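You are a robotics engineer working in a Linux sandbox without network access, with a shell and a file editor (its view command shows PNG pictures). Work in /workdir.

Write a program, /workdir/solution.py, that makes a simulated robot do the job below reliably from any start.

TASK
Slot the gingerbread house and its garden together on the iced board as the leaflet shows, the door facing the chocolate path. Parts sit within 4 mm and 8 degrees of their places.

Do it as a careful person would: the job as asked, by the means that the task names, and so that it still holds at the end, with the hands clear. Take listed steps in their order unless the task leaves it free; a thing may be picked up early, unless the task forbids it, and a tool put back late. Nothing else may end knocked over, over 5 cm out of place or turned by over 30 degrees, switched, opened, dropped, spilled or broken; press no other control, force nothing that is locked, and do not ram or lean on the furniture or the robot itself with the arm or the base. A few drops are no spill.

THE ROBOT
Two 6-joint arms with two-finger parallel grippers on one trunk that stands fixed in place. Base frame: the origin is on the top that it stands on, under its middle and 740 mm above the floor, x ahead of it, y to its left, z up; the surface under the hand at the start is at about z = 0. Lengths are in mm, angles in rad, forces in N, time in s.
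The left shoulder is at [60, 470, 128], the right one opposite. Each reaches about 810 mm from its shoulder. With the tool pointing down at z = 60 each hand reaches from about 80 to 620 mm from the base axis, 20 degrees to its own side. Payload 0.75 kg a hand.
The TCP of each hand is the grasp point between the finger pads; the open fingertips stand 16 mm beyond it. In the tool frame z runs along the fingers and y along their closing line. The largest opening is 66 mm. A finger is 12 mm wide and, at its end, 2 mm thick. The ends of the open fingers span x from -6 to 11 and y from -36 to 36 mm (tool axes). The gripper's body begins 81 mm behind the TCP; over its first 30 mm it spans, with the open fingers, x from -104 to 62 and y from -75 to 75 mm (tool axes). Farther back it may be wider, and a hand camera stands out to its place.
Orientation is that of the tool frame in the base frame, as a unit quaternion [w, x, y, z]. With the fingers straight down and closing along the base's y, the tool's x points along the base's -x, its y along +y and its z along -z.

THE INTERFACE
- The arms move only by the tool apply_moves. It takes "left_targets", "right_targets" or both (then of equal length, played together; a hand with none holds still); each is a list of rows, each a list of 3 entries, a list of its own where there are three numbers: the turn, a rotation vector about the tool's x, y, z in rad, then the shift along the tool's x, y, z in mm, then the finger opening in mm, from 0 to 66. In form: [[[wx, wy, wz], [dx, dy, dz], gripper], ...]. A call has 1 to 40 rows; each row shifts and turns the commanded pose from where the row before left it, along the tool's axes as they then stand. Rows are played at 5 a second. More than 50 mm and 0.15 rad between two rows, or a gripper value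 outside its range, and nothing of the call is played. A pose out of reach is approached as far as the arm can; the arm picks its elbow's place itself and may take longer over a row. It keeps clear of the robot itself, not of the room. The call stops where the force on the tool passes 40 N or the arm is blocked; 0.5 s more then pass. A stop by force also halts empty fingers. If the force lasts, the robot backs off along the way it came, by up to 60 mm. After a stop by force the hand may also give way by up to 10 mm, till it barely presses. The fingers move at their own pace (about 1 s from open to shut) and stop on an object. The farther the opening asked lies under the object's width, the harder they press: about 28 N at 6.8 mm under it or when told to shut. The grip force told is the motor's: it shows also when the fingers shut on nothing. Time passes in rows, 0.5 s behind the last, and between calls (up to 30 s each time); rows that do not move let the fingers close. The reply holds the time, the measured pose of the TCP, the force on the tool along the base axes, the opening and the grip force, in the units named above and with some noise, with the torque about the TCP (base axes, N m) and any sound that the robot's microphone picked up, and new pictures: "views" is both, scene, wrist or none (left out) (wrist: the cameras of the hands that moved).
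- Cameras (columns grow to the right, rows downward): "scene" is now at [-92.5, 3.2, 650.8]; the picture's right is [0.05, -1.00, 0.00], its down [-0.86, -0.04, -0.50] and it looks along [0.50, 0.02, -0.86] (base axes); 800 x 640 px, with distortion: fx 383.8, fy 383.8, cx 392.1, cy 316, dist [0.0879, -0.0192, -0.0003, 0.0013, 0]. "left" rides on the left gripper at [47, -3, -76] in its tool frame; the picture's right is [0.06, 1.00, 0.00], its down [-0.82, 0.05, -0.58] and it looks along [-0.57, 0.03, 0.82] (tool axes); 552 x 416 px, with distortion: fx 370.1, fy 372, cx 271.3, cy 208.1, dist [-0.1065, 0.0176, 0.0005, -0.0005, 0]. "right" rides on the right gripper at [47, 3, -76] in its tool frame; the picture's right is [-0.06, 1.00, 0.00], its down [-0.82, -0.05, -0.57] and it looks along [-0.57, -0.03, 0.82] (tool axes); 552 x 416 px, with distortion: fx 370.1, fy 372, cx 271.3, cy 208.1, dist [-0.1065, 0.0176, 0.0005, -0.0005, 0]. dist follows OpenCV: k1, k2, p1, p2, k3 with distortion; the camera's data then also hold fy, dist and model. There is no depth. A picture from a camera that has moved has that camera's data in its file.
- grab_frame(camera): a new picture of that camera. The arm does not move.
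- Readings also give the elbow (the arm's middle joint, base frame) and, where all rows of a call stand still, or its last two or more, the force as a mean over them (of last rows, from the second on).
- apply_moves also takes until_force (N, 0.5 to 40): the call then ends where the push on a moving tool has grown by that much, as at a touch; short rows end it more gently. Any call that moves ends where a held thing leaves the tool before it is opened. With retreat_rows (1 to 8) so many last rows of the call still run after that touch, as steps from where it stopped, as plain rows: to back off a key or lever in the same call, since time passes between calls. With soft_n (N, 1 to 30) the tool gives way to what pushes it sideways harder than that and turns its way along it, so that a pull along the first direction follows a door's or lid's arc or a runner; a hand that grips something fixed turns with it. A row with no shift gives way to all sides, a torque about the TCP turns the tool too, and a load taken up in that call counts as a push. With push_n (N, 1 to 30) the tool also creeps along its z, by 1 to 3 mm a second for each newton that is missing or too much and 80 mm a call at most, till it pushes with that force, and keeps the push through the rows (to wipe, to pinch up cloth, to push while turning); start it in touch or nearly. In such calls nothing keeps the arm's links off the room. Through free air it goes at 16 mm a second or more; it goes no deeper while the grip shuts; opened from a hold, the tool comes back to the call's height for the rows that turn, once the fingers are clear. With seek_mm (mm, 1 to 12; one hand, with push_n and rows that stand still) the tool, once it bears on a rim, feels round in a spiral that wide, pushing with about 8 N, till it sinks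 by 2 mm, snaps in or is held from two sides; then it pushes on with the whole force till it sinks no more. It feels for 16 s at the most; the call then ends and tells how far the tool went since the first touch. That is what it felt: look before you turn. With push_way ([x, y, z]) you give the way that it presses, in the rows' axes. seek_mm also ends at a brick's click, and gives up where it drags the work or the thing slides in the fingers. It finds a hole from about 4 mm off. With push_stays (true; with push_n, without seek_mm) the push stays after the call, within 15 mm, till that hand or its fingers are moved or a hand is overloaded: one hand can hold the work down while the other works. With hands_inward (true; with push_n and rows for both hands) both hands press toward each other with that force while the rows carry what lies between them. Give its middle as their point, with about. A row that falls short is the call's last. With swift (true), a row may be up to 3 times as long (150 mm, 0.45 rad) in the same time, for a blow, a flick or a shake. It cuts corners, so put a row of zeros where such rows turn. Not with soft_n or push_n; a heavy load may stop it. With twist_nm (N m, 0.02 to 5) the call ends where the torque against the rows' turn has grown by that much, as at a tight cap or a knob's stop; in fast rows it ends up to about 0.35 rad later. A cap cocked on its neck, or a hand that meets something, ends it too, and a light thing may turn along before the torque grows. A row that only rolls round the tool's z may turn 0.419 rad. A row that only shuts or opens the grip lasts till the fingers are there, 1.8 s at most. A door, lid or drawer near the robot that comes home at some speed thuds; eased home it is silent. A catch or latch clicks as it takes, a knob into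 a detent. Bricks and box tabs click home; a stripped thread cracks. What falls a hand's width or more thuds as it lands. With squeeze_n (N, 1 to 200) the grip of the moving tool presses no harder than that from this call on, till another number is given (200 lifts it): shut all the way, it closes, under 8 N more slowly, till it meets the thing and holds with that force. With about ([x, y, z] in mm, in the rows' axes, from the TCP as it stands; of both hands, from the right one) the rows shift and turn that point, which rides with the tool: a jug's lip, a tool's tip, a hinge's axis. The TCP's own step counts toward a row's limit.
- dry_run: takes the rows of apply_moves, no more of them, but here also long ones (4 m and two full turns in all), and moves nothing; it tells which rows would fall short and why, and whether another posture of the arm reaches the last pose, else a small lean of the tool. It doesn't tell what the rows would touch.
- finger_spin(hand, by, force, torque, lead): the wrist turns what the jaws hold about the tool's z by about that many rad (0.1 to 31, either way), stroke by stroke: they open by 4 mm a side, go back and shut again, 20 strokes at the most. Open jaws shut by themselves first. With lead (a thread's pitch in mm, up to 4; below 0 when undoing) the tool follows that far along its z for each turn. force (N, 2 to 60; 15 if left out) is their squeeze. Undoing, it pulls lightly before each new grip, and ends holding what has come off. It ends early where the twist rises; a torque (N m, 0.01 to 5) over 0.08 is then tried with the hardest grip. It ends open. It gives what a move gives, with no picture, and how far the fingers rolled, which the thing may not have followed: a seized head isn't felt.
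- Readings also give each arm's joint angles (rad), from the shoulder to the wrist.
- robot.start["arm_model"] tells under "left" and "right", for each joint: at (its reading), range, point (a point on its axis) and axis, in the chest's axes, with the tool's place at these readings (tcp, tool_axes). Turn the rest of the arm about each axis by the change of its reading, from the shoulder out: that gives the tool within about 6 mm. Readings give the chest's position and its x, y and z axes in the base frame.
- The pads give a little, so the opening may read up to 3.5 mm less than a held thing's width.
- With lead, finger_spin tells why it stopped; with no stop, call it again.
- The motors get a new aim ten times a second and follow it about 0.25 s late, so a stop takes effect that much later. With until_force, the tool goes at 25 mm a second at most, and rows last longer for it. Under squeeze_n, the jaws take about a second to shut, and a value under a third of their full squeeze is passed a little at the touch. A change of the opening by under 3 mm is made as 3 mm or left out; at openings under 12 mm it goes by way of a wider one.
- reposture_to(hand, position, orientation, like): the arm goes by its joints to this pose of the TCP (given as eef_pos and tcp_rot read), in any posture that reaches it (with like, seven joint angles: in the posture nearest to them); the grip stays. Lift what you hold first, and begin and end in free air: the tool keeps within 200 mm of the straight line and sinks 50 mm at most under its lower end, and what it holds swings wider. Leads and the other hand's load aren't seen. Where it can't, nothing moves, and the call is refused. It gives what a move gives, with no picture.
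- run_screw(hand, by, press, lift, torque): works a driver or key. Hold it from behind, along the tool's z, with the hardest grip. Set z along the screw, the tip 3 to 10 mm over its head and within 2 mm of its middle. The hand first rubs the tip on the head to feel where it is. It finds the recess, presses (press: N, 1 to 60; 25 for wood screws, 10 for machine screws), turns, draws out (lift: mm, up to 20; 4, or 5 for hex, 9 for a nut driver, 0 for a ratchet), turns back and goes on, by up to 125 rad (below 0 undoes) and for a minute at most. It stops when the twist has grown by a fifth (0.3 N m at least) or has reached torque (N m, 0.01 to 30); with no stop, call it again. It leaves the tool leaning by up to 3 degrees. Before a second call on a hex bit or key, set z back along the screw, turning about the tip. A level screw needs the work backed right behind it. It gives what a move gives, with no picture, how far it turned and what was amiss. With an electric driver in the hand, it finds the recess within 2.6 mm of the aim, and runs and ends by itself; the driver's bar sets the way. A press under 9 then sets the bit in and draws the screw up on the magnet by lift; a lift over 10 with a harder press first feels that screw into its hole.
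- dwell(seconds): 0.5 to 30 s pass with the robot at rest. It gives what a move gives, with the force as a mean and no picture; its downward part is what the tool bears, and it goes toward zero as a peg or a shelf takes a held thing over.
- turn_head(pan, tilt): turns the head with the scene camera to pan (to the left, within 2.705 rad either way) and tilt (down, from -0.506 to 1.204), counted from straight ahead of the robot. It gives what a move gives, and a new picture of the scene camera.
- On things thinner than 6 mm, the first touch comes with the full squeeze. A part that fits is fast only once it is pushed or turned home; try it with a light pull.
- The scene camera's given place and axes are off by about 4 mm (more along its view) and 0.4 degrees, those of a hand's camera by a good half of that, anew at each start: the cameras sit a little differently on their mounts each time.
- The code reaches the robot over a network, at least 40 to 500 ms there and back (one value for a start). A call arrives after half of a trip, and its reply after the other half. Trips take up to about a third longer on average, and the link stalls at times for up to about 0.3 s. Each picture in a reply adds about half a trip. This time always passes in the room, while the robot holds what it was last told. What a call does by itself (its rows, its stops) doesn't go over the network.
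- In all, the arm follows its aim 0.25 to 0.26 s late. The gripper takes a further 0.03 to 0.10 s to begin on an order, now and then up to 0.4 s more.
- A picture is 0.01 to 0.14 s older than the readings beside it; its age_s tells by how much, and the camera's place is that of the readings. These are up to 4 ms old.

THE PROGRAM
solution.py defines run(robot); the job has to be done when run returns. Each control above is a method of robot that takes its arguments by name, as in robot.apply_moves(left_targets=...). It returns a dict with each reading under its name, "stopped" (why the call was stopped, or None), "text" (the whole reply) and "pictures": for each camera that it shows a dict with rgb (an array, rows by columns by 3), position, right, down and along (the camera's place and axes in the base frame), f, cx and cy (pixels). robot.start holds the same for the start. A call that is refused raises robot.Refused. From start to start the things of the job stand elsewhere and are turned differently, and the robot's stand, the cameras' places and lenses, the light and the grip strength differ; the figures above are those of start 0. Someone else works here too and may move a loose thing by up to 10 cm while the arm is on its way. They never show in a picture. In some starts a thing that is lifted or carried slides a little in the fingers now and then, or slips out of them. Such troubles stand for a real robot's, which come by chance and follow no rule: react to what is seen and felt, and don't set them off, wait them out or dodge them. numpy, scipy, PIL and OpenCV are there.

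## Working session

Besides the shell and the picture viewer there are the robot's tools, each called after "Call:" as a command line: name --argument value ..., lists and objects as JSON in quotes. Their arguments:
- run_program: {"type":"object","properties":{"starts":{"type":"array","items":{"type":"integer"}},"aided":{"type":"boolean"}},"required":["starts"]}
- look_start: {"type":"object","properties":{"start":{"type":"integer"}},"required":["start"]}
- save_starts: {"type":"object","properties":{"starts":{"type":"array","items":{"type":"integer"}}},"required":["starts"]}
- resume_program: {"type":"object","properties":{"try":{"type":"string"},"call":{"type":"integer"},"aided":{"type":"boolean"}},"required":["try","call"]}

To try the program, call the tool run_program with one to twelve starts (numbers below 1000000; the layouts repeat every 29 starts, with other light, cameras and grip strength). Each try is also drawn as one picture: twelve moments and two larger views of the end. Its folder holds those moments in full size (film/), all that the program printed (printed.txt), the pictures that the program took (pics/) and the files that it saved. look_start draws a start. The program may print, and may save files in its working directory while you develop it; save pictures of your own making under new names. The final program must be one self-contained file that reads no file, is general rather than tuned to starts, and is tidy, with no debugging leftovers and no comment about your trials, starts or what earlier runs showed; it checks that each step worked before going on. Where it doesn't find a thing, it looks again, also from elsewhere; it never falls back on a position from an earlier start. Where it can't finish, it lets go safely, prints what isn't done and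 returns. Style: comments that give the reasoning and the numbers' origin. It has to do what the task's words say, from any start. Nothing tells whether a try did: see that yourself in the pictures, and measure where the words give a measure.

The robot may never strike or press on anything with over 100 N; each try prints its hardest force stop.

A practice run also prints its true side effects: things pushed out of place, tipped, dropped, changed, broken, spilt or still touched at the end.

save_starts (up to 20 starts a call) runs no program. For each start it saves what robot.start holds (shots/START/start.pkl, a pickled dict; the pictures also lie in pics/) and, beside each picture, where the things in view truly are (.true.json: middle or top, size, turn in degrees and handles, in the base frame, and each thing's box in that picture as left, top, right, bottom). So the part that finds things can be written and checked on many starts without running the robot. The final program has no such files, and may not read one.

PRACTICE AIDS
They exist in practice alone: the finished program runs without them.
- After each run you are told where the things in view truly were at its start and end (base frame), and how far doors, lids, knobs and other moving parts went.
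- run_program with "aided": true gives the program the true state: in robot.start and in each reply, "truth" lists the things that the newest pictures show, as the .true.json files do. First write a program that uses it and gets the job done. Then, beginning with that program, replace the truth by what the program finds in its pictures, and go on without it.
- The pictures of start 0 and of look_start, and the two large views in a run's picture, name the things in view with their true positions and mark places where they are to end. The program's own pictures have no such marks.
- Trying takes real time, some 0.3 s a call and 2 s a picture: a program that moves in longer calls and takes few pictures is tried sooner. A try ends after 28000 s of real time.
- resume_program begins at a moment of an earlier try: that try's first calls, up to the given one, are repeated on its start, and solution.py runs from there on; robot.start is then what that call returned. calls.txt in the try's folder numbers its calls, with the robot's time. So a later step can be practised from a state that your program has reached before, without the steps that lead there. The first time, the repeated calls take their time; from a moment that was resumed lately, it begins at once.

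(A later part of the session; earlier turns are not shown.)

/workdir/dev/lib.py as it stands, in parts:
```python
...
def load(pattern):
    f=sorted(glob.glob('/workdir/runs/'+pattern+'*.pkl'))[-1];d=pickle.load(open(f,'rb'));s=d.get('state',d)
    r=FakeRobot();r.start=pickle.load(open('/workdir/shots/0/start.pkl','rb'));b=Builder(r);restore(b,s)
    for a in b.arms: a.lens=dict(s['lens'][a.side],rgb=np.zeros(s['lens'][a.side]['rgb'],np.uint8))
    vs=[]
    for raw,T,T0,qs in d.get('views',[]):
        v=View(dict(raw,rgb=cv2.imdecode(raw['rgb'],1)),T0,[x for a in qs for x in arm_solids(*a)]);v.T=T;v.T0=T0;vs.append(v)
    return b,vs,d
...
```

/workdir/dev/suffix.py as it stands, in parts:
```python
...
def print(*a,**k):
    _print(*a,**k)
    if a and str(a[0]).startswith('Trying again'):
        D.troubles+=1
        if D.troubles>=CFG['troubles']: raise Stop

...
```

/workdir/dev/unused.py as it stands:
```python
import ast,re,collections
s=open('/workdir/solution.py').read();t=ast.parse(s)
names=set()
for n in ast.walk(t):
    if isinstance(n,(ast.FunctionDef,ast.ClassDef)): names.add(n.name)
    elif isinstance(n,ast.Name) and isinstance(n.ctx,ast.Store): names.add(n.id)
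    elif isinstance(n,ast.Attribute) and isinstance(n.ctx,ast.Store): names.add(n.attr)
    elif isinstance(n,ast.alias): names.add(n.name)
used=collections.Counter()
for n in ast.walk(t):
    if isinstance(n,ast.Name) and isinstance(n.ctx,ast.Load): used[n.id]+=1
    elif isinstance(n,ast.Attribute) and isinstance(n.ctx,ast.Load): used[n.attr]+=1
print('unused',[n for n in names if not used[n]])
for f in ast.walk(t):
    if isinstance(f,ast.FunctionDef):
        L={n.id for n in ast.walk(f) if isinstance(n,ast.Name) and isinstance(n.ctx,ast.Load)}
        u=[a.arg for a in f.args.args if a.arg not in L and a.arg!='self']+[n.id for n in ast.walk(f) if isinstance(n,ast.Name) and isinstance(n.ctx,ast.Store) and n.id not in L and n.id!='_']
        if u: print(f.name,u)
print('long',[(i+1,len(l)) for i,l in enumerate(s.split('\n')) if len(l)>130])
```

Call:
run_program --starts '[4,6,12,15,17,27,13,24]' --aided true

```text
start 4: the program ran to its end; ended at 556 s after 292 calls; force stops 0; side effects: none; picture: runs/097_start4/film.png
truly, at the start (base frame, mm): iced house board middle [329.0, 42.0, 13.0], turned -89.0 degrees; gingerbread side wall middle [329.0, 401.0, 54.0], turned -93.0 degrees; door gable middle [379.0, 398.0, 67.0], turned -93.0 degrees; gingerbread roof panel middle [267.0, -322.0, 32.0], turned 4.0 degrees; biscuit tree middle [422.0, 275.0, 56.0], turned -93.0 degrees; biscuit fence middle [409.0, -184.0, 33.0], turned -86.0 degrees; lollipop middle [463.0, -125.0, 5.0], turned 146.0 degrees; gingerbread side wall middle [279.0, 403.0, 54.0], turned -93.0 degrees; window gable middle [428.0, 395.0, 67.0], turned -93.0 degrees; gingerbread roof panel middle [391.0, -359.0, 32.0], turned 3.0 degrees; biscuit tree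 middle [372.0, 278.0, 56.0], turned -93.0 degrees; biscuit fence middle [359.0, -188.0, 33.0], turned -86.0 degrees; lollipop middle [305.0, -216.0, 45.0], turned -86.0 degrees; gingerbread chimney middle [259.0, -212.0, 41.0], turned -37.0 degrees; gingerbread man middle [322.0, 281.0, 54.0], turned -93.0 degrees; biscuit snowman middle [272.0, 284.0, 54.0], turned -93.0 degrees
truly, at the end (base frame, mm): iced house board middle [329.0, 42.0, 13.0], turned -89.0 degrees; gingerbread side wall middle [329.0, 401.0, 54.0], turned -93.0 degrees; door gable middle [379.0, 398.0, 67.0], turned -93.0 degrees; gingerbread roof panel middle [267.0, -322.0, 32.0], turned 4.0 degrees; biscuit tree middle [422.0, 275.0, 56.0], turned -93.0 degrees; biscuit fence middle [227.0, 138.0, 39.0], turned 91.0 degrees; lollipop middle [121.0, -87.0, 5.0], turned 119.0 degrees; gingerbread side wall middle [279.0, 403.0, 54.0], turned -93.0 degrees; window gable middle [428.0, 395.0, 67.0], turned -93.0 degrees; gingerbread roof panel middle [391.0, -359.0, 32.0], turned 3.0 degrees; biscuit tree middle [372.0, 278.0, 56.0], turned -93.0 degrees; biscuit fence middle [359.0, -188.0, 33.0], turned -86.0 degrees; lollipop middle [305.0, -216.0, 45.0], turned -86.0 degrees; gingerbread chimney middle [259.0, -212.0, 41.0], turned -37.0 degrees; gingerbread man middle [322.0, 281.0, 54.0], turned -93.0 degrees; biscuit snowman middle [272.0, 284.0, 54.0], turned -93.0 degrees

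start 6: the program ran to its end; ended at 679 s after 287 calls; force stops 0; side effects: none; picture: runs/097_start6/film.png
truly, at the start (base frame, mm): iced house board middle [325.0, 35.0, 13.0], turned -90.0 degrees; gingerbread side wall middle [329.0, 405.0, 54.0], turned -95.0 degrees; door gable middle [379.0, 401.0, 67.0], turned -95.0 degrees; gingerbread roof panel middle [270.0, -384.0, 32.0], turned 11.0 degrees; biscuit tree middle [418.0, 277.0, 56.0], turned -95.0 degrees; biscuit fence middle [394.0, -231.0, 33.0], turned -79.0 degrees; lollipop middle [243.0, -173.0, 5.0], turned -30.0 degrees; gingerbread side wall middle [279.0, 410.0, 54.0], turned -95.0 degrees; window gable middle [428.0, 397.0, 67.0], turned -95.0 degrees; gingerbread roof panel middle [388.0, -362.0, 32.0], turned 11.0 degrees; biscuit tree middle [368.0, 282.0, 56.0], turned -95.0 degrees; biscuit fence middle [345.0, -240.0, 33.0], turned -79.0 degrees; lollipop middle [295.0, -275.0, 45.0], turned -79.0 degrees; gingerbread chimney middle [286.0, -220.0, 41.0], turned -75.0 degrees; gingerbread man middle [318.0, 286.0, 54.0], turned -95.0 degrees; biscuit snowman middle [268.0, 290.0, 54.0], turned -95.0 degrees
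truly, at the end (base frame, mm): iced house board middle [325.0, 35.0, 13.0], turned -90.0 degrees; gingerbread side wall middle [329.0, 405.0, 54.0], turned -95.0 degrees; door gable middle [379.0, 401.0, 67.0], turned -95.0 degrees; gingerbread roof panel middle [270.0, -384.0, 32.0], turned 11.0 degrees; biscuit tree middle [418.0, 277.0, 56.0], turned -95.0 degrees; biscuit fence middle [225.0, 133.0, 39.0], turned -90.0 degrees; lollipop middle [101.0, 59.0, 5.0], turned -121.0 degrees; gingerbread side wall middle [279.0, 410.0, 54.0], turned -95.0 degrees; window gable middle [428.0, 397.0, 67.0], turned -95.0 degrees; gingerbread roof panel middle [388.0, -362.0, 32.0], turned 11.0 degrees; biscuit tree middle [368.0, 282.0, 56.0], turned -95.0 degrees; biscuit fence middle [345.0, -240.0, 33.0], turned -79.0 degrees; lollipop middle [295.0, -275.0, 45.0], turned -79.0 degrees; gingerbread chimney middle [286.0, -220.0, 41.0], turned -75.0 degrees; gingerbread man middle [318.0, 286.0, 54.0], turned -95.0 degrees; biscuit snowman middle [268.0, 290.0, 54.0], turned -95.0 degrees

start 12: the program ran to its end; ended at 624 s after 339 calls; force stops 0; side effects: none; picture: runs/097_start12/film.png
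truly, at the start (base frame, mm): iced house board middle [356.0, 29.0, 13.0], turned -90.0 degrees; gingerbread side wall middle [298.0, 386.0, 54.0], turned -86.0 degrees; door gable middle [348.0, 389.0, 67.0], turned -86.0 degrees; gingerbread roof panel middle [264.0, -323.0, 32.0], turned 0.0 degrees; biscuit tree middle [406.0, 273.0, 56.0], turned -86.0 degrees; biscuit fence middle [413.0, -194.0, 33.0], turned -90.0 degrees; lollipop middle [308.0, -166.0, 45.0], turned -90.0 degrees; gingerbread side wall middle [248.0, 382.0, 54.0], turned -86.0 degrees; window gable middle [398.0, 392.0, 67.0], turned -86.0 degrees; gingerbread roof panel middle [422.0, -320.0, 32.0], turned 176.0 degrees; biscuit tree middle [356.0, 269.0, 56.0], turned -86.0 degrees; biscuit fence middle [363.0, -194.0, 33.0], turned -90.0 degrees; lollipop middle [491.0, -146.0, 5.0], turned -20.0 degrees; gingerbread chimney middle [243.0, -193.0, 41.0], turned -90.0 degrees; gingerbread man middle [306.0, 266.0, 54.0], turned -86.0 degrees; biscuit snowman middle [256.0, 263.0, 54.0], turned -86.0 degrees
truly, at the end (base frame, mm): iced house board middle [356.0, 29.0, 13.0], turned -90.0 degrees; gingerbread side wall middle [298.0, 386.0, 54.0], turned -86.0 degrees; door gable middle [348.0, 389.0, 67.0], turned -86.0 degrees; gingerbread roof panel middle [264.0, -323.0, 32.0], turned 0.0 degrees; biscuit tree middle [406.0, 273.0, 56.0], turned -86.0 degrees; biscuit fence middle [255.0, 126.0, 39.0], turned -89.0 degrees; lollipop middle [308.0, -166.0, 45.0], turned -90.0 degrees; gingerbread side wall middle [248.0, 382.0, 54.0], turned -86.0 degrees; window gable middle [398.0, 392.0, 67.0], turned -86.0 degrees; gingerbread roof panel middle [422.0, -320.0, 32.0],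 turned 176.0 degrees; biscuit tree middle [356.0, 269.0, 56.0], turned -86.0 degrees; biscuit fence middle [363.0, -194.0, 33.0], turned -90.0 degrees; lollipop middle [151.0, 5.0, 5.0], turned -59.0 degrees; gingerbread chimney middle [243.0, -193.0, 41.0], turned -90.0 degrees; gingerbread man middle [306.0, 266.0, 54.0], turned -86.0 degrees; biscuit snowman middle [256.0, 263.0, 54.0], turned -86.0 degrees

start 15: the program ran to its end; ended at 784 s after 350 calls; force stops 0; side effects: none; picture: runs/097_start15/film.png
truly, at the start (base frame, mm): iced house board middle [315.0, 57.0, 13.0], turned 178.0 degrees; gingerbread side wall middle [305.0, 392.0, 54.0], turned -93.0 degrees; door gable middle [355.0, 390.0, 67.0], turned -93.0 degrees; gingerbread roof panel middle [265.0, -325.0, 32.0], turned 0.0 degrees; biscuit tree middle [399.0, 267.0, 56.0], turned -93.0 degrees; biscuit fence middle [415.0, -197.0, 33.0], turned -90.0 degrees; lollipop middle [411.0, -124.0, 5.0], turned 84.0 degrees; gingerbread side wall middle [256.0, 395.0, 54.0], turned -93.0 degrees; window gable middle [405.0, 387.0, 67.0], turned -93.0 degrees; gingerbread roof panel middle [403.0, -330.0, 32.0], turned -33.0 degrees; biscuit tree middle [349.0, 270.0, 56.0], turned -93.0 degrees; biscuit fence middle [365.0, -197.0, 33.0], turned -90.0 degrees; lollipop middle [474.0, -191.0, 9.0], turned 130.0 degrees; gingerbread chimney middle [247.0, -113.0, 19.0], turned 138.0 degrees; gingerbread man middle [299.0, 273.0, 54.0], turned -93.0 degrees; biscuit snowman middle [249.0, 275.0, 54.0], turned -93.0 degrees
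truly, at the end (base frame, mm): iced house board middle [315.0, 57.0, 13.0], turned 178.0 degrees; gingerbread side wall middle [305.0, 392.0, 54.0], turned -93.0 degrees; door gable middle [355.0, 390.0, 67.0], turned -93.0 degrees; gingerbread roof panel middle [265.0, -325.0, 32.0], turned 0.0 degrees; biscuit tree middle [399.0, 267.0, 56.0], turned -93.0 degrees; biscuit fence middle [221.0, 161.0, 39.0], turned -2.0 degrees; lollipop middle [411.0, -124.0, 5.0], turned 84.0 degrees; gingerbread side wall middle [256.0, 395.0, 54.0], turned -93.0 degrees; window gable middle [405.0, 387.0, 67.0], turned -93.0 degrees; gingerbread roof panel middle [403.0, -330.0, 32.0], turned -33.0 degrees; biscuit tree middle [349.0, 270.0, 56.0], turned -93.0 degrees; biscuit fence middle [417.0, 153.0, 39.0], turned -2.0 degrees; lollipop middle [474.0, -191.0, 9.0], turned 130.0 degrees; gingerbread chimney middle [247.0, -113.0, 19.0], turned 138.0 degrees; gingerbread man middle [299.0, 273.0, 54.0], turned -93.0 degrees; biscuit snowman middle [249.0, 275.0, 54.0], turned -93.0 degrees

start 17: the program ran to its end; ended at 987 s after 574 calls; force stops 0; side effects: none; picture: runs/097_start17/film.png
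truly, at the start (base frame, mm): iced house board middle [339.0, 47.0, 13.0], turned -92.0 degrees; gingerbread side wall middle [301.0, 392.0, 54.0], turned -89.0 degrees; door gable middle [351.0, 393.0, 67.0], turned -89.0 degrees; gingerbread roof panel middle [273.0, -389.0, 32.0], turned 11.0 degrees; biscuit tree middle [402.0, 273.0, 56.0], turned -89.0 degrees; biscuit fence middle [395.0, -234.0, 33.0], turned -79.0 degrees; lollipop middle [255.0, -120.0, 20.0], turned -178.0 degrees; gingerbread side wall middle [251.0, 392.0, 54.0], turned -89.0 degrees; window gable middle [401.0, 393.0, 67.0], turned -89.0 degrees; gingerbread roof panel middle [391.0, -365.0, 32.0], turned 11.0 degrees; biscuit tree middle [352.0, 273.0, 56.0], turned -89.0 degrees; biscuit fence middle [346.0, -244.0, 33.0], turned -79.0 degrees; lollipop middle [297.0, -279.0, 45.0], turned -79.0 degrees; gingerbread chimney middle [296.0, -223.0, 41.0], turned 32.0 degrees; gingerbread man middle [302.0, 272.0, 54.0], turned -89.0 degrees; biscuit snowman middle [252.0, 272.0, 54.0], turned -89.0 degrees
truly, at the end (base frame, mm): iced house board middle [339.0, 47.0, 13.0], turned -92.0 degrees; gingerbread side wall middle [301.0, 392.0, 54.0], turned -89.0 degrees; door gable middle [351.0, 393.0, 67.0], turned -89.0 degrees; gingerbread roof panel middle [273.0, -389.0, 32.0], turned 11.0 degrees; biscuit tree middle [402.0, 273.0, 56.0], turned -89.0 degrees; biscuit fence middle [242.0, 148.0, 39.0], turned -92.0 degrees; lollipop middle [100.0, -28.0, 5.0], turned 120.0 degrees; gingerbread side wall middle [251.0, 392.0, 54.0], turned -89.0 degrees; window gable middle [401.0, 393.0, 67.0], turned -89.0 degrees; gingerbread roof panel middle [391.0, -365.0, 32.0],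 turned 11.0 degrees; biscuit tree middle [352.0, 273.0, 56.0], turned -89.0 degrees; biscuit fence middle [236.0, -48.0, 39.0], turned -92.0 degrees; lollipop middle [298.0, -279.0, 45.0], turned -79.0 degrees; gingerbread chimney middle [296.0, -223.0, 41.0], turned 32.0 degrees; gingerbread man middle [302.0, 272.0, 54.0], turned -89.0 degrees; biscuit snowman middle [252.0, 272.0, 54.0], turned -89.0 degrees

start 27: the program ran to its end; ended at 828 s after 437 calls; force stops 0; side effects: none; picture: runs/097_start27/film.png
truly, at the start (base frame, mm): iced house board middle [291.0, 39.0, 13.0], turned -14.0 degrees; gingerbread side wall middle [325.0, 402.0, 54.0], turned -89.0 degrees; door gable middle [375.0, 404.0, 67.0], turned -89.0 degrees; gingerbread roof panel middle [265.0, -325.0, 32.0], turned 0.0 degrees; biscuit tree middle [428.0, 285.0, 56.0], turned -89.0 degrees; biscuit fence middle [415.0, -197.0, 33.0], turned -90.0 degrees; lollipop middle [324.0, -132.0, 5.0], turned -107.0 degrees; gingerbread side wall middle [275.0, 401.0, 54.0], turned -89.0 degrees; window gable middle [425.0, 405.0, 67.0], turned -89.0 degrees; gingerbread roof panel middle [385.0, -325.0, 32.0], turned 0.0 degrees; biscuit tree middle [378.0, 284.0, 56.0], turned -89.0 degrees; biscuit fence middle [365.0, -197.0, 33.0], turned -90.0 degrees; lollipop middle [310.0, -222.0, 45.0], turned -90.0 degrees; gingerbread chimney middle [238.0, -166.0, 41.0], turned -177.0 degrees; gingerbread man middle [328.0, 282.0, 54.0], turned -89.0 degrees; biscuit snowman middle [278.0, 281.0, 54.0], turned -89.0 degrees
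truly, at the end (base frame, mm): iced house board middle [291.0, 39.0, 13.0], turned -14.0 degrees; gingerbread side wall middle [325.0, 402.0, 54.0], turned -89.0 degrees; door gable middle [375.0, 404.0, 67.0], turned -89.0 degrees; gingerbread roof panel middle [265.0, -325.0, 32.0], turned 0.0 degrees; biscuit tree middle [428.0, 285.0, 56.0], turned -89.0 degrees; biscuit fence middle [172.0, -35.0, 39.0], turned -14.0 degrees; lollipop middle [92.0, -268.0, 5.0], turned 180.0 degrees; gingerbread side wall middle [275.0, 401.0, 54.0], turned -89.0 degrees; window gable middle [425.0, 405.0, 67.0], turned -89.0 degrees; gingerbread roof panel middle [385.0, -325.0, 32.0], turned 0.0 degrees; biscuit tree middle [378.0, 284.0, 56.0], turned -89.0 degrees; biscuit fence middle [362.0, -81.0, 39.0], turned -14.0 degrees; lollipop middle [310.0, -222.0, 45.0], turned -90.0 degrees; gingerbread chimney middle [238.0, -166.0, 41.0], turned -177.0 degrees; gingerbread man middle [328.0, 282.0, 54.0], turned -89.0 degrees; biscuit snowman middle [278.0, 281.0, 54.0], turned -89.0 degrees

start 13: the program ran to its end; ended at 606 s after 318 calls; force stops 0; side effects: none; picture: runs/097_start13/film.png
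truly, at the start (base frame, mm): iced house board middle [319.0, 38.0, 13.0], turned -87.0 degrees; gingerbread side wall middle [312.0, 409.0, 54.0], turned -91.0 degrees; door gable middle [362.0, 409.0, 67.0], turned -91.0 degrees; gingerbread roof panel middle [265.0, -325.0, 32.0], turned 0.0 degrees; biscuit tree middle [410.0, 288.0, 56.0], turned -91.0 degrees; biscuit fence middle [415.0, -197.0, 33.0], turned -90.0 degrees; lollipop middle [310.0, -169.0, 45.0], turned -90.0 degrees; gingerbread side wall middle [262.0, 410.0, 54.0], turned -91.0 degrees; window gable middle [412.0, 408.0, 67.0], turned -91.0 degrees; gingerbread roof panel middle [385.0, -325.0, 32.0], turned 0.0 degrees; biscuit tree middle [360.0, 289.0, 56.0], turned -91.0 degrees; biscuit fence middle [365.0, -197.0, 33.0], turned -90.0 degrees; lollipop middle [310.0, -222.0, 45.0], turned -90.0 degrees; gingerbread chimney middle [265.0, -154.0, 41.0], turned -23.0 degrees; gingerbread man middle [310.0, 289.0, 54.0], turned -91.0 degrees; biscuit snowman middle [260.0, 290.0, 54.0], turned -91.0 degrees
truly, at the end (base frame, mm): iced house board middle [319.0, 38.0, 13.0], turned -87.0 degrees; gingerbread side wall middle [312.0, 409.0, 54.0], turned -91.0 degrees; door gable middle [362.0, 409.0, 67.0], turned -91.0 degrees; gingerbread roof panel middle [265.0, -325.0, 32.0], turned 0.0 degrees; biscuit tree middle [410.0, 288.0, 56.0], turned -91.0 degrees; biscuit fence middle [214.0, 132.0, 39.0], turned -87.0 degrees; lollipop middle [310.0, -169.0, 45.0], turned -90.0 degrees; gingerbread side wall middle [262.0, 410.0, 54.0], turned -91.0 degrees; window gable middle [412.0, 408.0, 67.0], turned -91.0 degrees; gingerbread roof panel middle [385.0, -325.0, 32.0],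 turned 0.0 degrees; biscuit tree middle [360.0, 289.0, 56.0], turned -91.0 degrees; biscuit fence middle [224.0, -65.0, 39.0], turned -87.0 degrees; lollipop middle [310.0, -222.0, 45.0], turned -90.0 degrees; gingerbread chimney middle [265.0, -154.0, 41.0], turned -23.0 degrees; gingerbread man middle [310.0, 289.0, 54.0], turned -91.0 degrees; biscuit snowman middle [260.0, 290.0, 54.0], turned -91.0 degrees

start 24: the program ran to its end; ended at 574 s after 270 calls; force stops 0; side effects: none; picture: runs/097_start24/film.png
truly, at the start (base frame, mm): iced house board middle [330.0, 44.0, 13.0], turned -93.0 degrees; gingerbread side wall middle [315.0, 394.0, 54.0], turned -94.0 degrees; door gable middle [365.0, 391.0, 67.0], turned -94.0 degrees; gingerbread roof panel middle [264.0, -356.0, 32.0], turned 7.0 degrees; biscuit tree middle [407.0, 268.0, 56.0], turned -94.0 degrees; biscuit fence middle [398.0, -211.0, 33.0], turned -83.0 degrees; lollipop middle [277.0, -165.0, 10.0], turned 16.0 degrees; gingerbread side wall middle [265.0, 397.0, 54.0], turned -94.0 degrees; window gable middle [415.0, 387.0, 67.0], turned -94.0 degrees; gingerbread roof panel middle [401.0, -362.0, 32.0], turned 168.0 degrees; biscuit tree middle [357.0, 271.0, 56.0], turned -94.0 degrees; biscuit fence middle [349.0, -217.0, 33.0], turned -83.0 degrees; lollipop middle [297.0, -248.0, 45.0], turned -83.0 degrees; gingerbread chimney middle [258.0, -248.0, 41.0], turned -121.0 degrees; gingerbread man middle [307.0, 274.0, 54.0], turned -94.0 degrees; biscuit snowman middle [257.0, 277.0, 54.0], turned -94.0 degrees
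truly, at the end (base frame, mm): iced house board middle [330.0, 44.0, 13.0], turned -93.0 degrees; gingerbread side wall middle [315.0, 394.0, 54.0], turned -94.0 degrees; door gable middle [365.0, 391.0, 67.0], turned -94.0 degrees; gingerbread roof panel middle [264.0, -356.0, 32.0], turned 7.0 degrees; biscuit tree middle [407.0, 268.0, 56.0], turned -94.0 degrees; biscuit fence middle [235.0, 147.0, 39.0], turned -93.0 degrees; lollipop middle [277.0, -165.0, 10.0], turned 16.0 degrees; gingerbread side wall middle [265.0, 397.0, 54.0], turned -94.0 degrees; window gable middle [415.0, 387.0, 67.0], turned -94.0 degrees; gingerbread roof panel middle [401.0, -362.0, 32.0], turned 168.0 degrees; biscuit tree middle [357.0, 271.0, 56.0], turned -94.0 degrees; biscuit fence middle [225.0, -48.0, 39.0], turned -93.0 degrees; lollipop middle [297.0, -248.0, 45.0], turned -83.0 degrees; gingerbread chimney middle [258.0, -248.0, 41.0], turned -121.0 degrees; gingerbread man middle [307.0, 274.0, 54.0], turned -94.0 degrees; biscuit snowman middle [257.0, 277.0, 54.0], turned -94.0 degrees
```

```bash
cd /workdir; cat > dd <<'EOF'
#!/bin/bash
cd /workdir; for d in runs/$1*; do echo == $d; grep -v '^$' $d/printed.txt | sed -n '/DROP/,$p' | grep -E 'DROP|find |route|Trying|!!|in hand|slide|LAY|DRAG|LOSE|HARD|Error|File|END' | grep -v 'on purpose' | sed 's/  */ /g; s/END [a-z ]* None; //g' | cut -c1-${W:-135} | head -${N:-30}; done
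EOF
chmod +x dd; ./dd 097
```

```text
== runs/097_start12
 226 472 350s DROP fence [ 0.1 50.1 41. ]
 232 480 353s LOSE fence
 253 512 368s find fence 0.74 [ 414.2 -176.7 43.6] est-true [-0.8 -4.7 0.6] tilt 1/0 yaw -89/-89 2s
 253 512 368s route fence right 1.8 [ 0. 0. 33.] w8 z[-0.5 0. -0.9] b42 1s
 253 512 369s route fence right 1.6 [ 0. 0. 33.] w8 z[-0.5 0. -0.9] b42 0s
END fence 0.3 0.6; 
== runs/097_start13
== runs/097_start15
 197 471 324s DROP fence [-22.6 14.9 55.7]
 203 481 328s LOSE fence
 225 525 346s find fence 0.78 [ 404.5 -195. 42.3] est-true [-2.5 -0. -0.7] tilt 1/0 yaw -85/-85 2s
 225 525 347s route fence left 4.0 [-20. 0. 30.] w8 z[ 0.9 -0. -0.5] b42 1s
 262 582 368s slide left 28 in 12, short 3.7, aside 0.7 f [-10.2, 11.4, 1.6]
END fence 0.6 0.2; END fence 0.7 0.5; 
== runs/097_start17
 320 564 427s DROP fence [-14.3 59.7 48.3]
 326 572 429s LOSE fence
 352 616 448s find fence 0.62 [ 358.4 -146.5 12.2] est-true [5.4 5.5 8.2] tilt 85/90 yaw 169/-12 2s
 354 623 453s find fence 0.58 [ 356.4 -146.9 4.5] est-true [3.4 5.1 0.5] tilt 89/90 yaw -12/-12 3s
 354 623 459s route fence right 15.4 [-14. -5. 25.] w50 z[ 0.3 1. -0. ] b18 ('via', True, array([ 78.3, 137.5, 36. ])) 5s
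 372 654 468s slide right 62 in 11, short 2.4, aside 0.6 f [-6.5, -6.1, 14.5]
 410 701 495s route fence left 3.3 [-20. 0. 30.] w8 z[ 0.5 -0. -0.9] b42 0s
END fence 0.8 0.4; END fence 0.6 0.4; 
== runs/097_start24
== runs/097_start27
 291 551 393s DROP fence [-28. 40.8 81.3]
 297 560 396s LOSE fence
 317 596 412s find fence 0.70 [ 408.6 -171.5 43.4] est-true [7.6 6.5 0.4] tilt 1/0 yaw -83/-83 2s
 319 603 417s find fence 0.66 [ 407.9 -173.3 43.1] est-true [6.9 4.7 0.1] tilt 1/0 yaw 97/-83 2s
 319 603 417s route fence right 1.4 [ 0. 0. 33.] w8 z[ 0.1 -0. -1. ] b36 0s
 367 673 450s slide right 4 in 4, short 1.6, aside 0.8 f [1.7, -0.3, 3.7]
END fence 0.6 0.6; END fence 0.5 0.3; 
== runs/097_start4
 180 391 325s DROP fence [-2.6 51.1 43.1]
 186 400 328s LOSE fence
 211 441 347s find fence 0.51 [ 405.2 -162.8 52. ] est-true [-2.8 6.2 12. ] tilt 85/19 yaw 179/-87 2s
 213 449 353s find fence 0.76 [ 410.4 -165.4 39.7] est-true [ 2.4 3.6 -0.3] tilt 19/19 yaw 94/-87 2s
 213 449 353s route fence right 1.8 [ 0. 0. 33.] w8 z[-0.5 0. -0.9] b42 0s
 213 449 354s route fence right 1.7 [ 0. 0. 33.] w8 z[-0.5 0. -0.9] b42 0s
END fence 1.0 0.6; 
== runs/097_start6
 178 480 356s DROP fence [ 5.9 47.6 40. ]
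 184 490 359s LOSE fence
 205 536 377s find fence 0.76 [ 398.4 -208.4 42. ] est-true [ 1.4 2.6 -1. ] tilt 0/0 yaw 99/-81 2s
 205 536 378s route fence right 1.8 [ 0. 0. 33.] w8 z[-0.5 0. -0.9] b42 1s
 205 536 378s route fence right 1.6 [ 0. 0. 33.] w8 z[ 0.5 -0. -0.9] b42 0s
END fence 0.9 0.7; 
```

```bash
cd /workdir; cat > tmp/a.py <<'EOF'
import pickle,collections
D=collections.defaultdict(list)
for n in range(40):
    s=pickle.load(open('shots/%d/start.pkl'%n,'rb'));k=int(10*sum(s['left_eef_pos'])+10*sum(s['right_eef_pos'][:2]));D[k%8].append((n,45+k%31))
for k in sorted(D): print(k,D[k])
EOF
python3 tmp/a.py; sed -n '/^ *387/,/INSERT/p' runs/095_start200/printed.txt | grep -E 'find |route|identify' | cut -c1-150
```

```text
0 [(5, 68), (14, 67), (17, 71), (19, 51), (25, 68), (33, 65)]
1 [(1, 74), (4, 55), (7, 52), (15, 61), (32, 59), (35, 72)]
2 [(11, 48), (16, 47), (23, 55), (34, 47), (38, 51)]
3 [(21, 70), (27, 72), (37, 56), (39, 48)]
4 [(22, 53), (26, 62), (31, 56)]
5 [(0, 52), (2, 75), (6, 53), (9, 72), (20, 70), (24, 51), (28, 73)]
6 [(8, 67), (12, 55), (13, 59), (18, 53), (29, 53)]
7 [(3, 68), (10, 65), (30, 73), (36, 75)]
 403  698  403s   identify at [ 267.5 -321.3   15. ]
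 410  717  413s    find roof panel 0.78 [ 267.3 -320.5   29.9]  2s
 410  717  415s  route roof panel right 6.8 [50.  0. 17.] w20 z[ 0.   0.1 -1. ] b30 ('via', True, array([60.2, 67. ,  0. ])) 3s
 410  717  418s  route roof panel right 6.8 [50.  0. 17.] w20 z[ 0.  0. -1.] b30 ('via', True, array([79.,  0.,  0.])) 3s
```

```bash
cd /workdir && ls && cat mk.sh && wc -l src/* && cat dev/suffix.py
```

```text
dd
dev
mk.sh
mx.sh
mx2.sh
pics
pl
py
runs
shots
sm
solution.py
src
start0
tmp
#!/bin/bash
# mk.sh final | mk.sh "python dict updates"
cd /workdir; cat src/[1-8]*.py > solution.py
if [ "$1" != final ]; then sed "s/^#CFG/CFG.update($1)/" dev/suffix.py >> solution.py; fi
python3 -c "import ast;ast.parse(open('solution.py').read())"; wc -l solution.py
   173 src/10_geometry.py
   314 src/20_shapes.py
    57 src/25_hand.py
   336 src/30_vision.py
   301 src/40_room.py
   196 src/50_arm.py
   348 src/60_plan.py
   275 src/70_team.py
   424 src/80_job.py
  2424 total


# ---- development only
import pickle,time,glob,os,sys,traceback
np.set_printoptions(suppress=True,linewidth=220,precision=1)
CFG=dict(stop_after=None,troubles=4,skip=(),verbose=1)
#CFG
class D: n=0;t=0;t0=time.time();truth=None;depth=0;k=0;shots=[];calls=[]
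def P(*a): print('%4d %4.0f %4.0fs'%(D.n,D.t,time.time()-D.t0),' '*D.depth,*a,flush=True)
_call=Arm.call
def call(self,control,**k):
    r=_call(self,control,**k);D.n+=1;D.t=r['t'];D.last=r
    if r.get('truth') and r['pictures']: D.truth=r['truth']['things'] if isinstance(r['truth'],dict) else r['truth']
    D.calls.append((D.n,self.side,control.__name__,self.q.copy(),self.motors.copy(),self.aim.copy(),self.gap,r[self.side+'_ft_force'],self.squeeze))
    if self.load and self.squeeze>19 and not getattr(self,'hard',0): P('HARD',self.side,self.gap,self.squeeze)
    self.hard=self.squeeze>19
    if r['stopped'] or 'heard' in r['text'] or 'out of reach' in r['text']: P('!!',self.side,r['stopped'],[l for l in r['text'].split('\n') if 'heard' in l or 'reach' in l],r[self.side+'_ft_force'])
    return r
Arm.call=call
KEY={'wall':'side wall','man':'gingerbread man'}
def vs_truth(part):
    if not D.truth: return ''
    c=[t for t in D.truth if KEY.get(part.name,part.name) in t['name']]
    if not c: return 'no truth'
    t=min(c,key=lambda t:norm(t['centre']-part.middle()))
    return 'est-true %s tilt %.0f/%.0f yaw %.0f/%.0f'%(part.middle()-t['centre'],np.degrees(np.arccos(part.T[2,2])),t['tilt'],np.degrees(np.arctan2(part.T[1,0],part.T[0,0])),t['yaw'])
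def draw(view,things,others):
    im=view.rgb.copy()
    for t in things:
        m=view.visible_marks(t,others)
        if not len(m): continue
        uv,n,_=view.edges(m,t.T);off,cl=view.match(m,uv,n,2)
        for p,o,c in zip(uv,off,cl):
            cv2.circle(im,tuple(np.round(p*8).astype(int)),6,(0,255,0) if c>0 and abs(o)<.8 else (255,255,0) if c>0 else (255,0,255),-1,cv2.LINE_AA,3)
    return im
Room.all_places=property(lambda r:sorted(r.places,key=lambda p:[i for i,q in enumerate(itertools.chain(*leaflet_steps())) if q.name==p.name and np.allclose(q.T,p.T)]))
def state(b):
    r=b.room;fit_=[r.board,r.leaflet,r.rack,r.tray];pl=r.all_places;owners=[None]+fit_+b.arms
    return dict(t=D.t,n=D.n,fit=[(f.T,f in r.fittings) for f in fit_],seat=b.scene_seat,lens={a.side:dict(a.lens,rgb=a.lens['rgb'].shape) for a in b.arms},
        parts=[(p.local,[o is p.parent for o in owners].index(True),p.known,pl.index(p.place) if p.place else None) for p in r.parts],
        arms=[dict({k:getattr(a,k) for k in 'offset camera mount opening grip margin aim band q T gap squeeze motors'.split()},load=r.parts.index(a.load) if a.load else None) for a in b.arms],
        extra={k:v for k,v in b.__dict__.items() if isinstance(v,(int,float,bool,set))})
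def restore(b,s):
    r=b.room;fit_=[r.board,r.leaflet,r.rack,r.tray];pl=r.all_places;owners=[None]+fit_+b.arms
    for f,(T,k) in zip(fit_,s['fit']): f.T=T
    r.fittings=[f for f,(T,k) in zip(fit_,s['fit']) if k];b.scene_seat=s['seat'];r.put_in_order()
    for p,(l,o,k,i) in zip(r.parts,s['parts']):
        p.parent,p.local,p.known,p.place=owners[o],l,k,None if i is None else pl[i]
        if i is not None: pl[i].part=p
    for a,d in zip(b.arms,s['arms']):
        a.__dict__.update(d);a.load=None if d['load'] is None else r.parts[d['load']]
    pass
def keep(tag,views,things,**more):
    b=D.b;D.k+=1;name='dbg/%04d_%03d_%s'%(D.n,D.k,tag.replace(' ','_'))
    if not views: return
    ims=[draw(v,things,b.room.things()) for v in views];h=max(i.shape[0] for i in ims)
    cv2.imwrite(name+'.jpg',np.hstack([cv2.copyMakeBorder(i,0,h-i.shape[0],0,0,0) for i in ims])[...,::-1])
    pickle.dump(dict(state=state(b),views=[(v.raw,v.T,v.T0,v.qs) for v in views],truth=D.truth,**more),open(name+'.pkl','wb'))
_view=Team.view
def view(self,picture,T):
    v=_view(self,picture,T);v.T0=T;v.qs=[(a.side,a.q,a.gap) for a in self.arms]
    v.raw=dict(picture,rgb=cv2.imencode('.png',picture['rgb'])[1]);return v
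Team.view=view
def wrap(cls,name,before=None,after=None,indent=True):
    f=getattr(cls,name) if cls else globals()[name]
    def g(*a,**k):
        x=before(*a,**k) if before else None
        D.depth+=indent
        try: r=f(*a,**k)
        finally: D.depth-=indent
        if after: after(r,x,*a,**k)
        return r
    if cls: setattr(cls,name,g)
    else: globals()[name]=g
def dT(A,B,p):
    d=drift(A@inverse(B),p);return '%s %s'%(d[:3],d[3:]/DEG)
def sup(views,p): return ' '.join('%.2f/%d'%v.support(p,D.b.room.things()) for v in views)
def a_pin(r,x,b,views,part,*a):
    P('pin',part.name,r,'' if r and sys._getframe(2).f_code.co_name=='measure' else sup(views,part),'moved',dT(part.T,x,part.middle()),vs_truth(part));keep('pin_'+part.name,views,[part],before=x,part=b.room.parts.index(part),args=a)
wrap(Team,'pinpoint',lambda b,v,p,*a:p.T,a_pin)
def a_meas(r,x,b,views,part,place,*a):
    r and P('measured',sup(views,part),'board',sup(views,b.room.board),'off goal',dT(part.T,place.goal(b.room.board),apply(part.T,place.point)),'miss %.1f %.1f'%place.miss(part,b.room.board),'cams',*['%.1f'%norm(drift(v.T@inverse(v.T0),part.middle())[:3]) for v in views])
wrap(Builder,'measure',None,a_meas)
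def a_fp(r,x,room,views,part,near,*a):
    P('find',part.name,'%.2f'%r,part.middle(),vs_truth(part),'%.0fs'%(time.time()-x))
    if r>.35: keep('find_'+part.name,views,[part],near=near)
wrap(Room,'find_part',lambda *a:time.time(),a_fp)
wrap(Room,'find_fitting',None,lambda r,x,room,v,t:P('fitting',t.name,r,t.T[:2,3],'%.1f'%(turn_of(t.T)[2]/DEG),'%.2f/%d'%v.support(room.group(t)[0],room.group(t)[1])))
wrap(Room,'lose',lambda room,p:sys._getframe(2).f_code.co_name not in('note','pick') and P('LOSE',p.name),None,0)
def a_adj(r,x,b,s,g):
    if len(s)%6==0:
        res=np.array([drift(forward(a.side,m+a.offset)@a.camera@seen@inverse(b.room.board.T),b.room.board.middle()) for a,m,seen,w in s])
        P('calib',*[(1000*a.offset,drift(inverse(a.mount)@a.camera,0*X)*np.repeat([1,1000],3)) for a in b.arms],'res',res.std(0)*np.repeat([10,1000],3),b.room.board.T[:2,3])
wrap(Team,'adjust',None,a_adj)
wrap(Team,'identify',lambda b,s:P('identify at',s))
wrap(Room,'seek_fitting',None,lambda r,x,room,v,t,*a:len(v)>1 and (P('seek',t.name,r,t.T[:2,3],sup(v,room.group(t)[0])),keep('seek',v,[p for p in room.parts if p.parent is t])))
def g2s(g): return '%s w%.0f z%s b%d'%(apply(g['T'],PINCH).round(),g['width'],g['T'][:3,2],g['back'])
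wrap(None,'find_route',lambda *a:time.time(),lambda r,x,room,part,*a:P('route',part.name,r.side,'%.1f'%r.cost,g2s(r.grip) if r.side else '','' if r.target in (None,a[0]) else ('via',r.target.flat,(room.board.T@r.target.T)[:3,3]),'%.0fs'%(time.time()-x)))
wrap(Builder,'take',lambda b,a,p,g:P('TAKE',a.side,p.name,g2s(g)))
wrap(Builder,'insert',lambda b,a,p:P('INSERT',a.side,p.name,p.T[:3,3]))
wrap(Team,'misplaced',None,lambda r,x,b,v:(P('overview',*['%s %.2f/%d'%(p.name[:3],*s) for p in b.room.parts if p.known and not p.holder() for s in [v.support(p,b.room.things())] if s[1]>20 and s[0]<.4]),r and keep('over',[v],r)))
wrap(Builder,'inspect',lambda b:P('INSPECT'))
wrap(Arm,'grasp',lambda a,w:D.n,lambda r,x,a,w:P('GRASP',a.side,'w%.1f in %d: from %.1f to %.1f/%.0f'%(w,D.n-x,[c[6] for c in D.calls if c[1]==a.side][-3],a.gap,a.squeeze)))
wrap(Builder,'recover',lambda b:P('RECOVER'))
wrap(Arm,'slide',lambda a,g,p,w,*r:(D.n,a.miss(g,p)@w),lambda r,x,a,g,p,w,*_:(CFG['verbose'] or r>1.5) and P('slide',a.side,'%.0f in %d, short %.1f, aside %.1f'%(x[1],D.n-x[0],r,norm(np.cross(a.miss(g,p),w))),'f',D.last[a.side+'_ft_force']))
wrap(Arm,'settle',lambda *a:D.n,lambda r,x,a,g,p,w:CFG['verbose'] and P('settle',a.side,D.n-x,a.miss(g,p),'%.1f'%(norm(turn_of(inverse(a.T)@g))/DEG)))
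wrap(Arm,'travel',lambda *a,**k:D.t,lambda r,x,a,path,**k:(k or CFG['verbose']>1) and P('travel',a.side,len(path),a.T[:3,3],'err',a.miss(forward(a.side,path[-1]),0*X),'%.0fs'%(D.t-x),[l for l in D.last['text'].split('\n') if not l.startswith(('left_','right_','t:','chest','head'))] if k else ''))
wrap(Arm,'set_opening',lambda a,o:(a.opening,a.gap,a.squeeze),lambda r,x,a,o:(x[0]==0 and o) and P('shut' if o==0 else 'open',a.side,'from %.1f/%.0f to %.1f/%.0f'%(*x[1:],a.gap,a.squeeze)))
wrap(Descent,'corner_first',lambda w,a,t:P('corner first %.1f'%t))
wrap(Arm,'rezero',lambda a:a.aim,lambda r,x,a:a.aim is x and P('!! rezero refused'))
class Stop(Exception): pass
_play=Arm.play;D.dropped=0;D.picks={}
wrap(Room,'pick',lambda r,p,a:(setattr(D,'origin',p.middle()),D.picks.update({p.name:D.picks.get(p.name,0)+1})),None,0)
def play(self,aims,**k):
    d=CFG.get('drop')
    if d and not D.dropped and self.load and len(aims)>4 and (self.load.name,D.picks[self.load.name])==d[D.seed%len(d)]:
        mid=apply(forward(self.side,np.array(aims)+self.offset)@self.load.local,self.load.shape.middle())
        far=np.flatnonzero(norm(mid-D.origin)>45+D.seed%31)
        if len(far):
            D.dropped=1;i=max(far[0],1);_play(self,aims[:i]);self.opening=self.grip['width']+5
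            P('DROP',self.load.name,mid[i]-D.origin);_play(self,aims[i:i+2]+aims[i+1:i+2],squeeze_n=200);self.move_fingers(self.opening)
            self.opening=0.;D.victim=self.load;self.move_fingers(0)
            raise Trouble('dropped on purpose')
    return _play(self,aims,**k)
Arm.play=play
def b_adv(b,*a,**k):
    pickle.dump(state(b),open('state_%04d.pkl'%D.n,'wb'))
    if D.dropped and (CFG.get('look') or D.victim.place and D.victim.place.name==D.victim.name and not CFG.get('go_on')): raise Stop
    if CFG['stop_after'] is not None and sum(p.place is not None for p in b.room.parts)>=CFG['stop_after']: raise Stop
wrap(Builder,'carry',b_adv,None,0)
wrap(Builder,'lay_down',lambda b,a:P('LAY DOWN',a.side))
for _n in 'find_shove','find_sweep': wrap(None,_n,lambda *a:time.time(),lambda r,x,room,p,_n=_n:P('DRAG',_n,p.middle(),r.side and (r.side,'%.0f'%r.merit,apply(r.tool,FINGER_TIP.mean(0)),r.tool[:3,2],r.move),'%.0fs'%(time.time()-x)))
wrap(Builder,'find_in_hand',lambda b,a:a.load.T,lambda r,x,b,a:P('in hand',r,dT(a.load.T,x,a.T[:3,3])))
_print=print;D.troubles=0
def print(*a,**k):
    _print(*a,**k)
    if a and str(a[0]).startswith('Trying again'):
        D.troubles+=1
        if D.troubles>=CFG['troubles']: raise Stop

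def run(robot):
    os.makedirs('dbg',exist_ok=True)
    if robot.start['t']>0:
        for f in sorted(glob.glob('/workdir/runs/*/state_*.pkl'))[::-1]:
            s=pickle.load(open(f,'rb'))
            if abs(s['t']-robot.start['t'])<.01 and norm(s['arms'][0]['motors']-read_joints(robot.start,'left'))<.01: break
        else: print('no state');return
        robot.start['pictures']={k:dict(v,rgb=np.zeros(v['rgb'],np.uint8)) for k,v in s['lens'].items()}
    b=D.b=Builder(robot);D.seed=CFG.get('seed',0)+int(10*sum(robot.start['left_eef_pos'])+10*sum(robot.start['right_eef_pos'][:2]))
    if robot.start['t']>0:
        print('restored',f);restore(b,s);D.n=s['n'];_s=b.survey
        b.begin=lambda:None
        def once(): b.survey=_s
        b.survey=once
    _f=b.fill
    def fill(p):
        if CFG['skip']=='all': raise Stop
        return p.name in CFG['skip'] or _f(p)
    b.fill=fill
    try: b.build();b.withdraw()
    except Stop: pass
    except Exception: print('\n'.join(l for l in traceback.format_exc().split('\n') if '~' not in l and 'in g' not in l and 'r=f' not in l))
    for pl in itertools.chain(*b.room.steps): print('END',pl.name,pl.part and '%.1f %.1f'%pl.miss(pl.part,b.room.board),end='; ')
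    try:
        for pan in (0,): b.overview(pan)
        t=next(t for t in D.truth if 'iced' in t['name']);B=level(*t['centre'][:2],0,t['yaw']);print('\nTRUE',end=' ')
        for pl in itertools.chain(*b.room.steps):
            m=apply(B@pl.T,KINDS[pl.name].shape.middle());c=[t['centre']-m for t in D.truth if KEY.get(pl.name,pl.name) in t['name']]
            e=min(c,key=norm) if c else None;print(pl.name[:4],'?' if e is None else '%.1f'%norm(e) if norm(e)<2 else B[:3,:3].T@e,end='; ')
    except Exception as e: print(repr(e))
    print();P('finished');pickle.dump(D.calls,open('calls.pkl','wb'));print('\n'*3000)
```

```bash
cd /workdir && ./mk.sh final && python3 dev/unused.py && cp solution.py tmp/sol_098.py
```

```text
2424 solution.py
unused ['_', 'numpy']
long [(885, 133), (1845, 131)]
```

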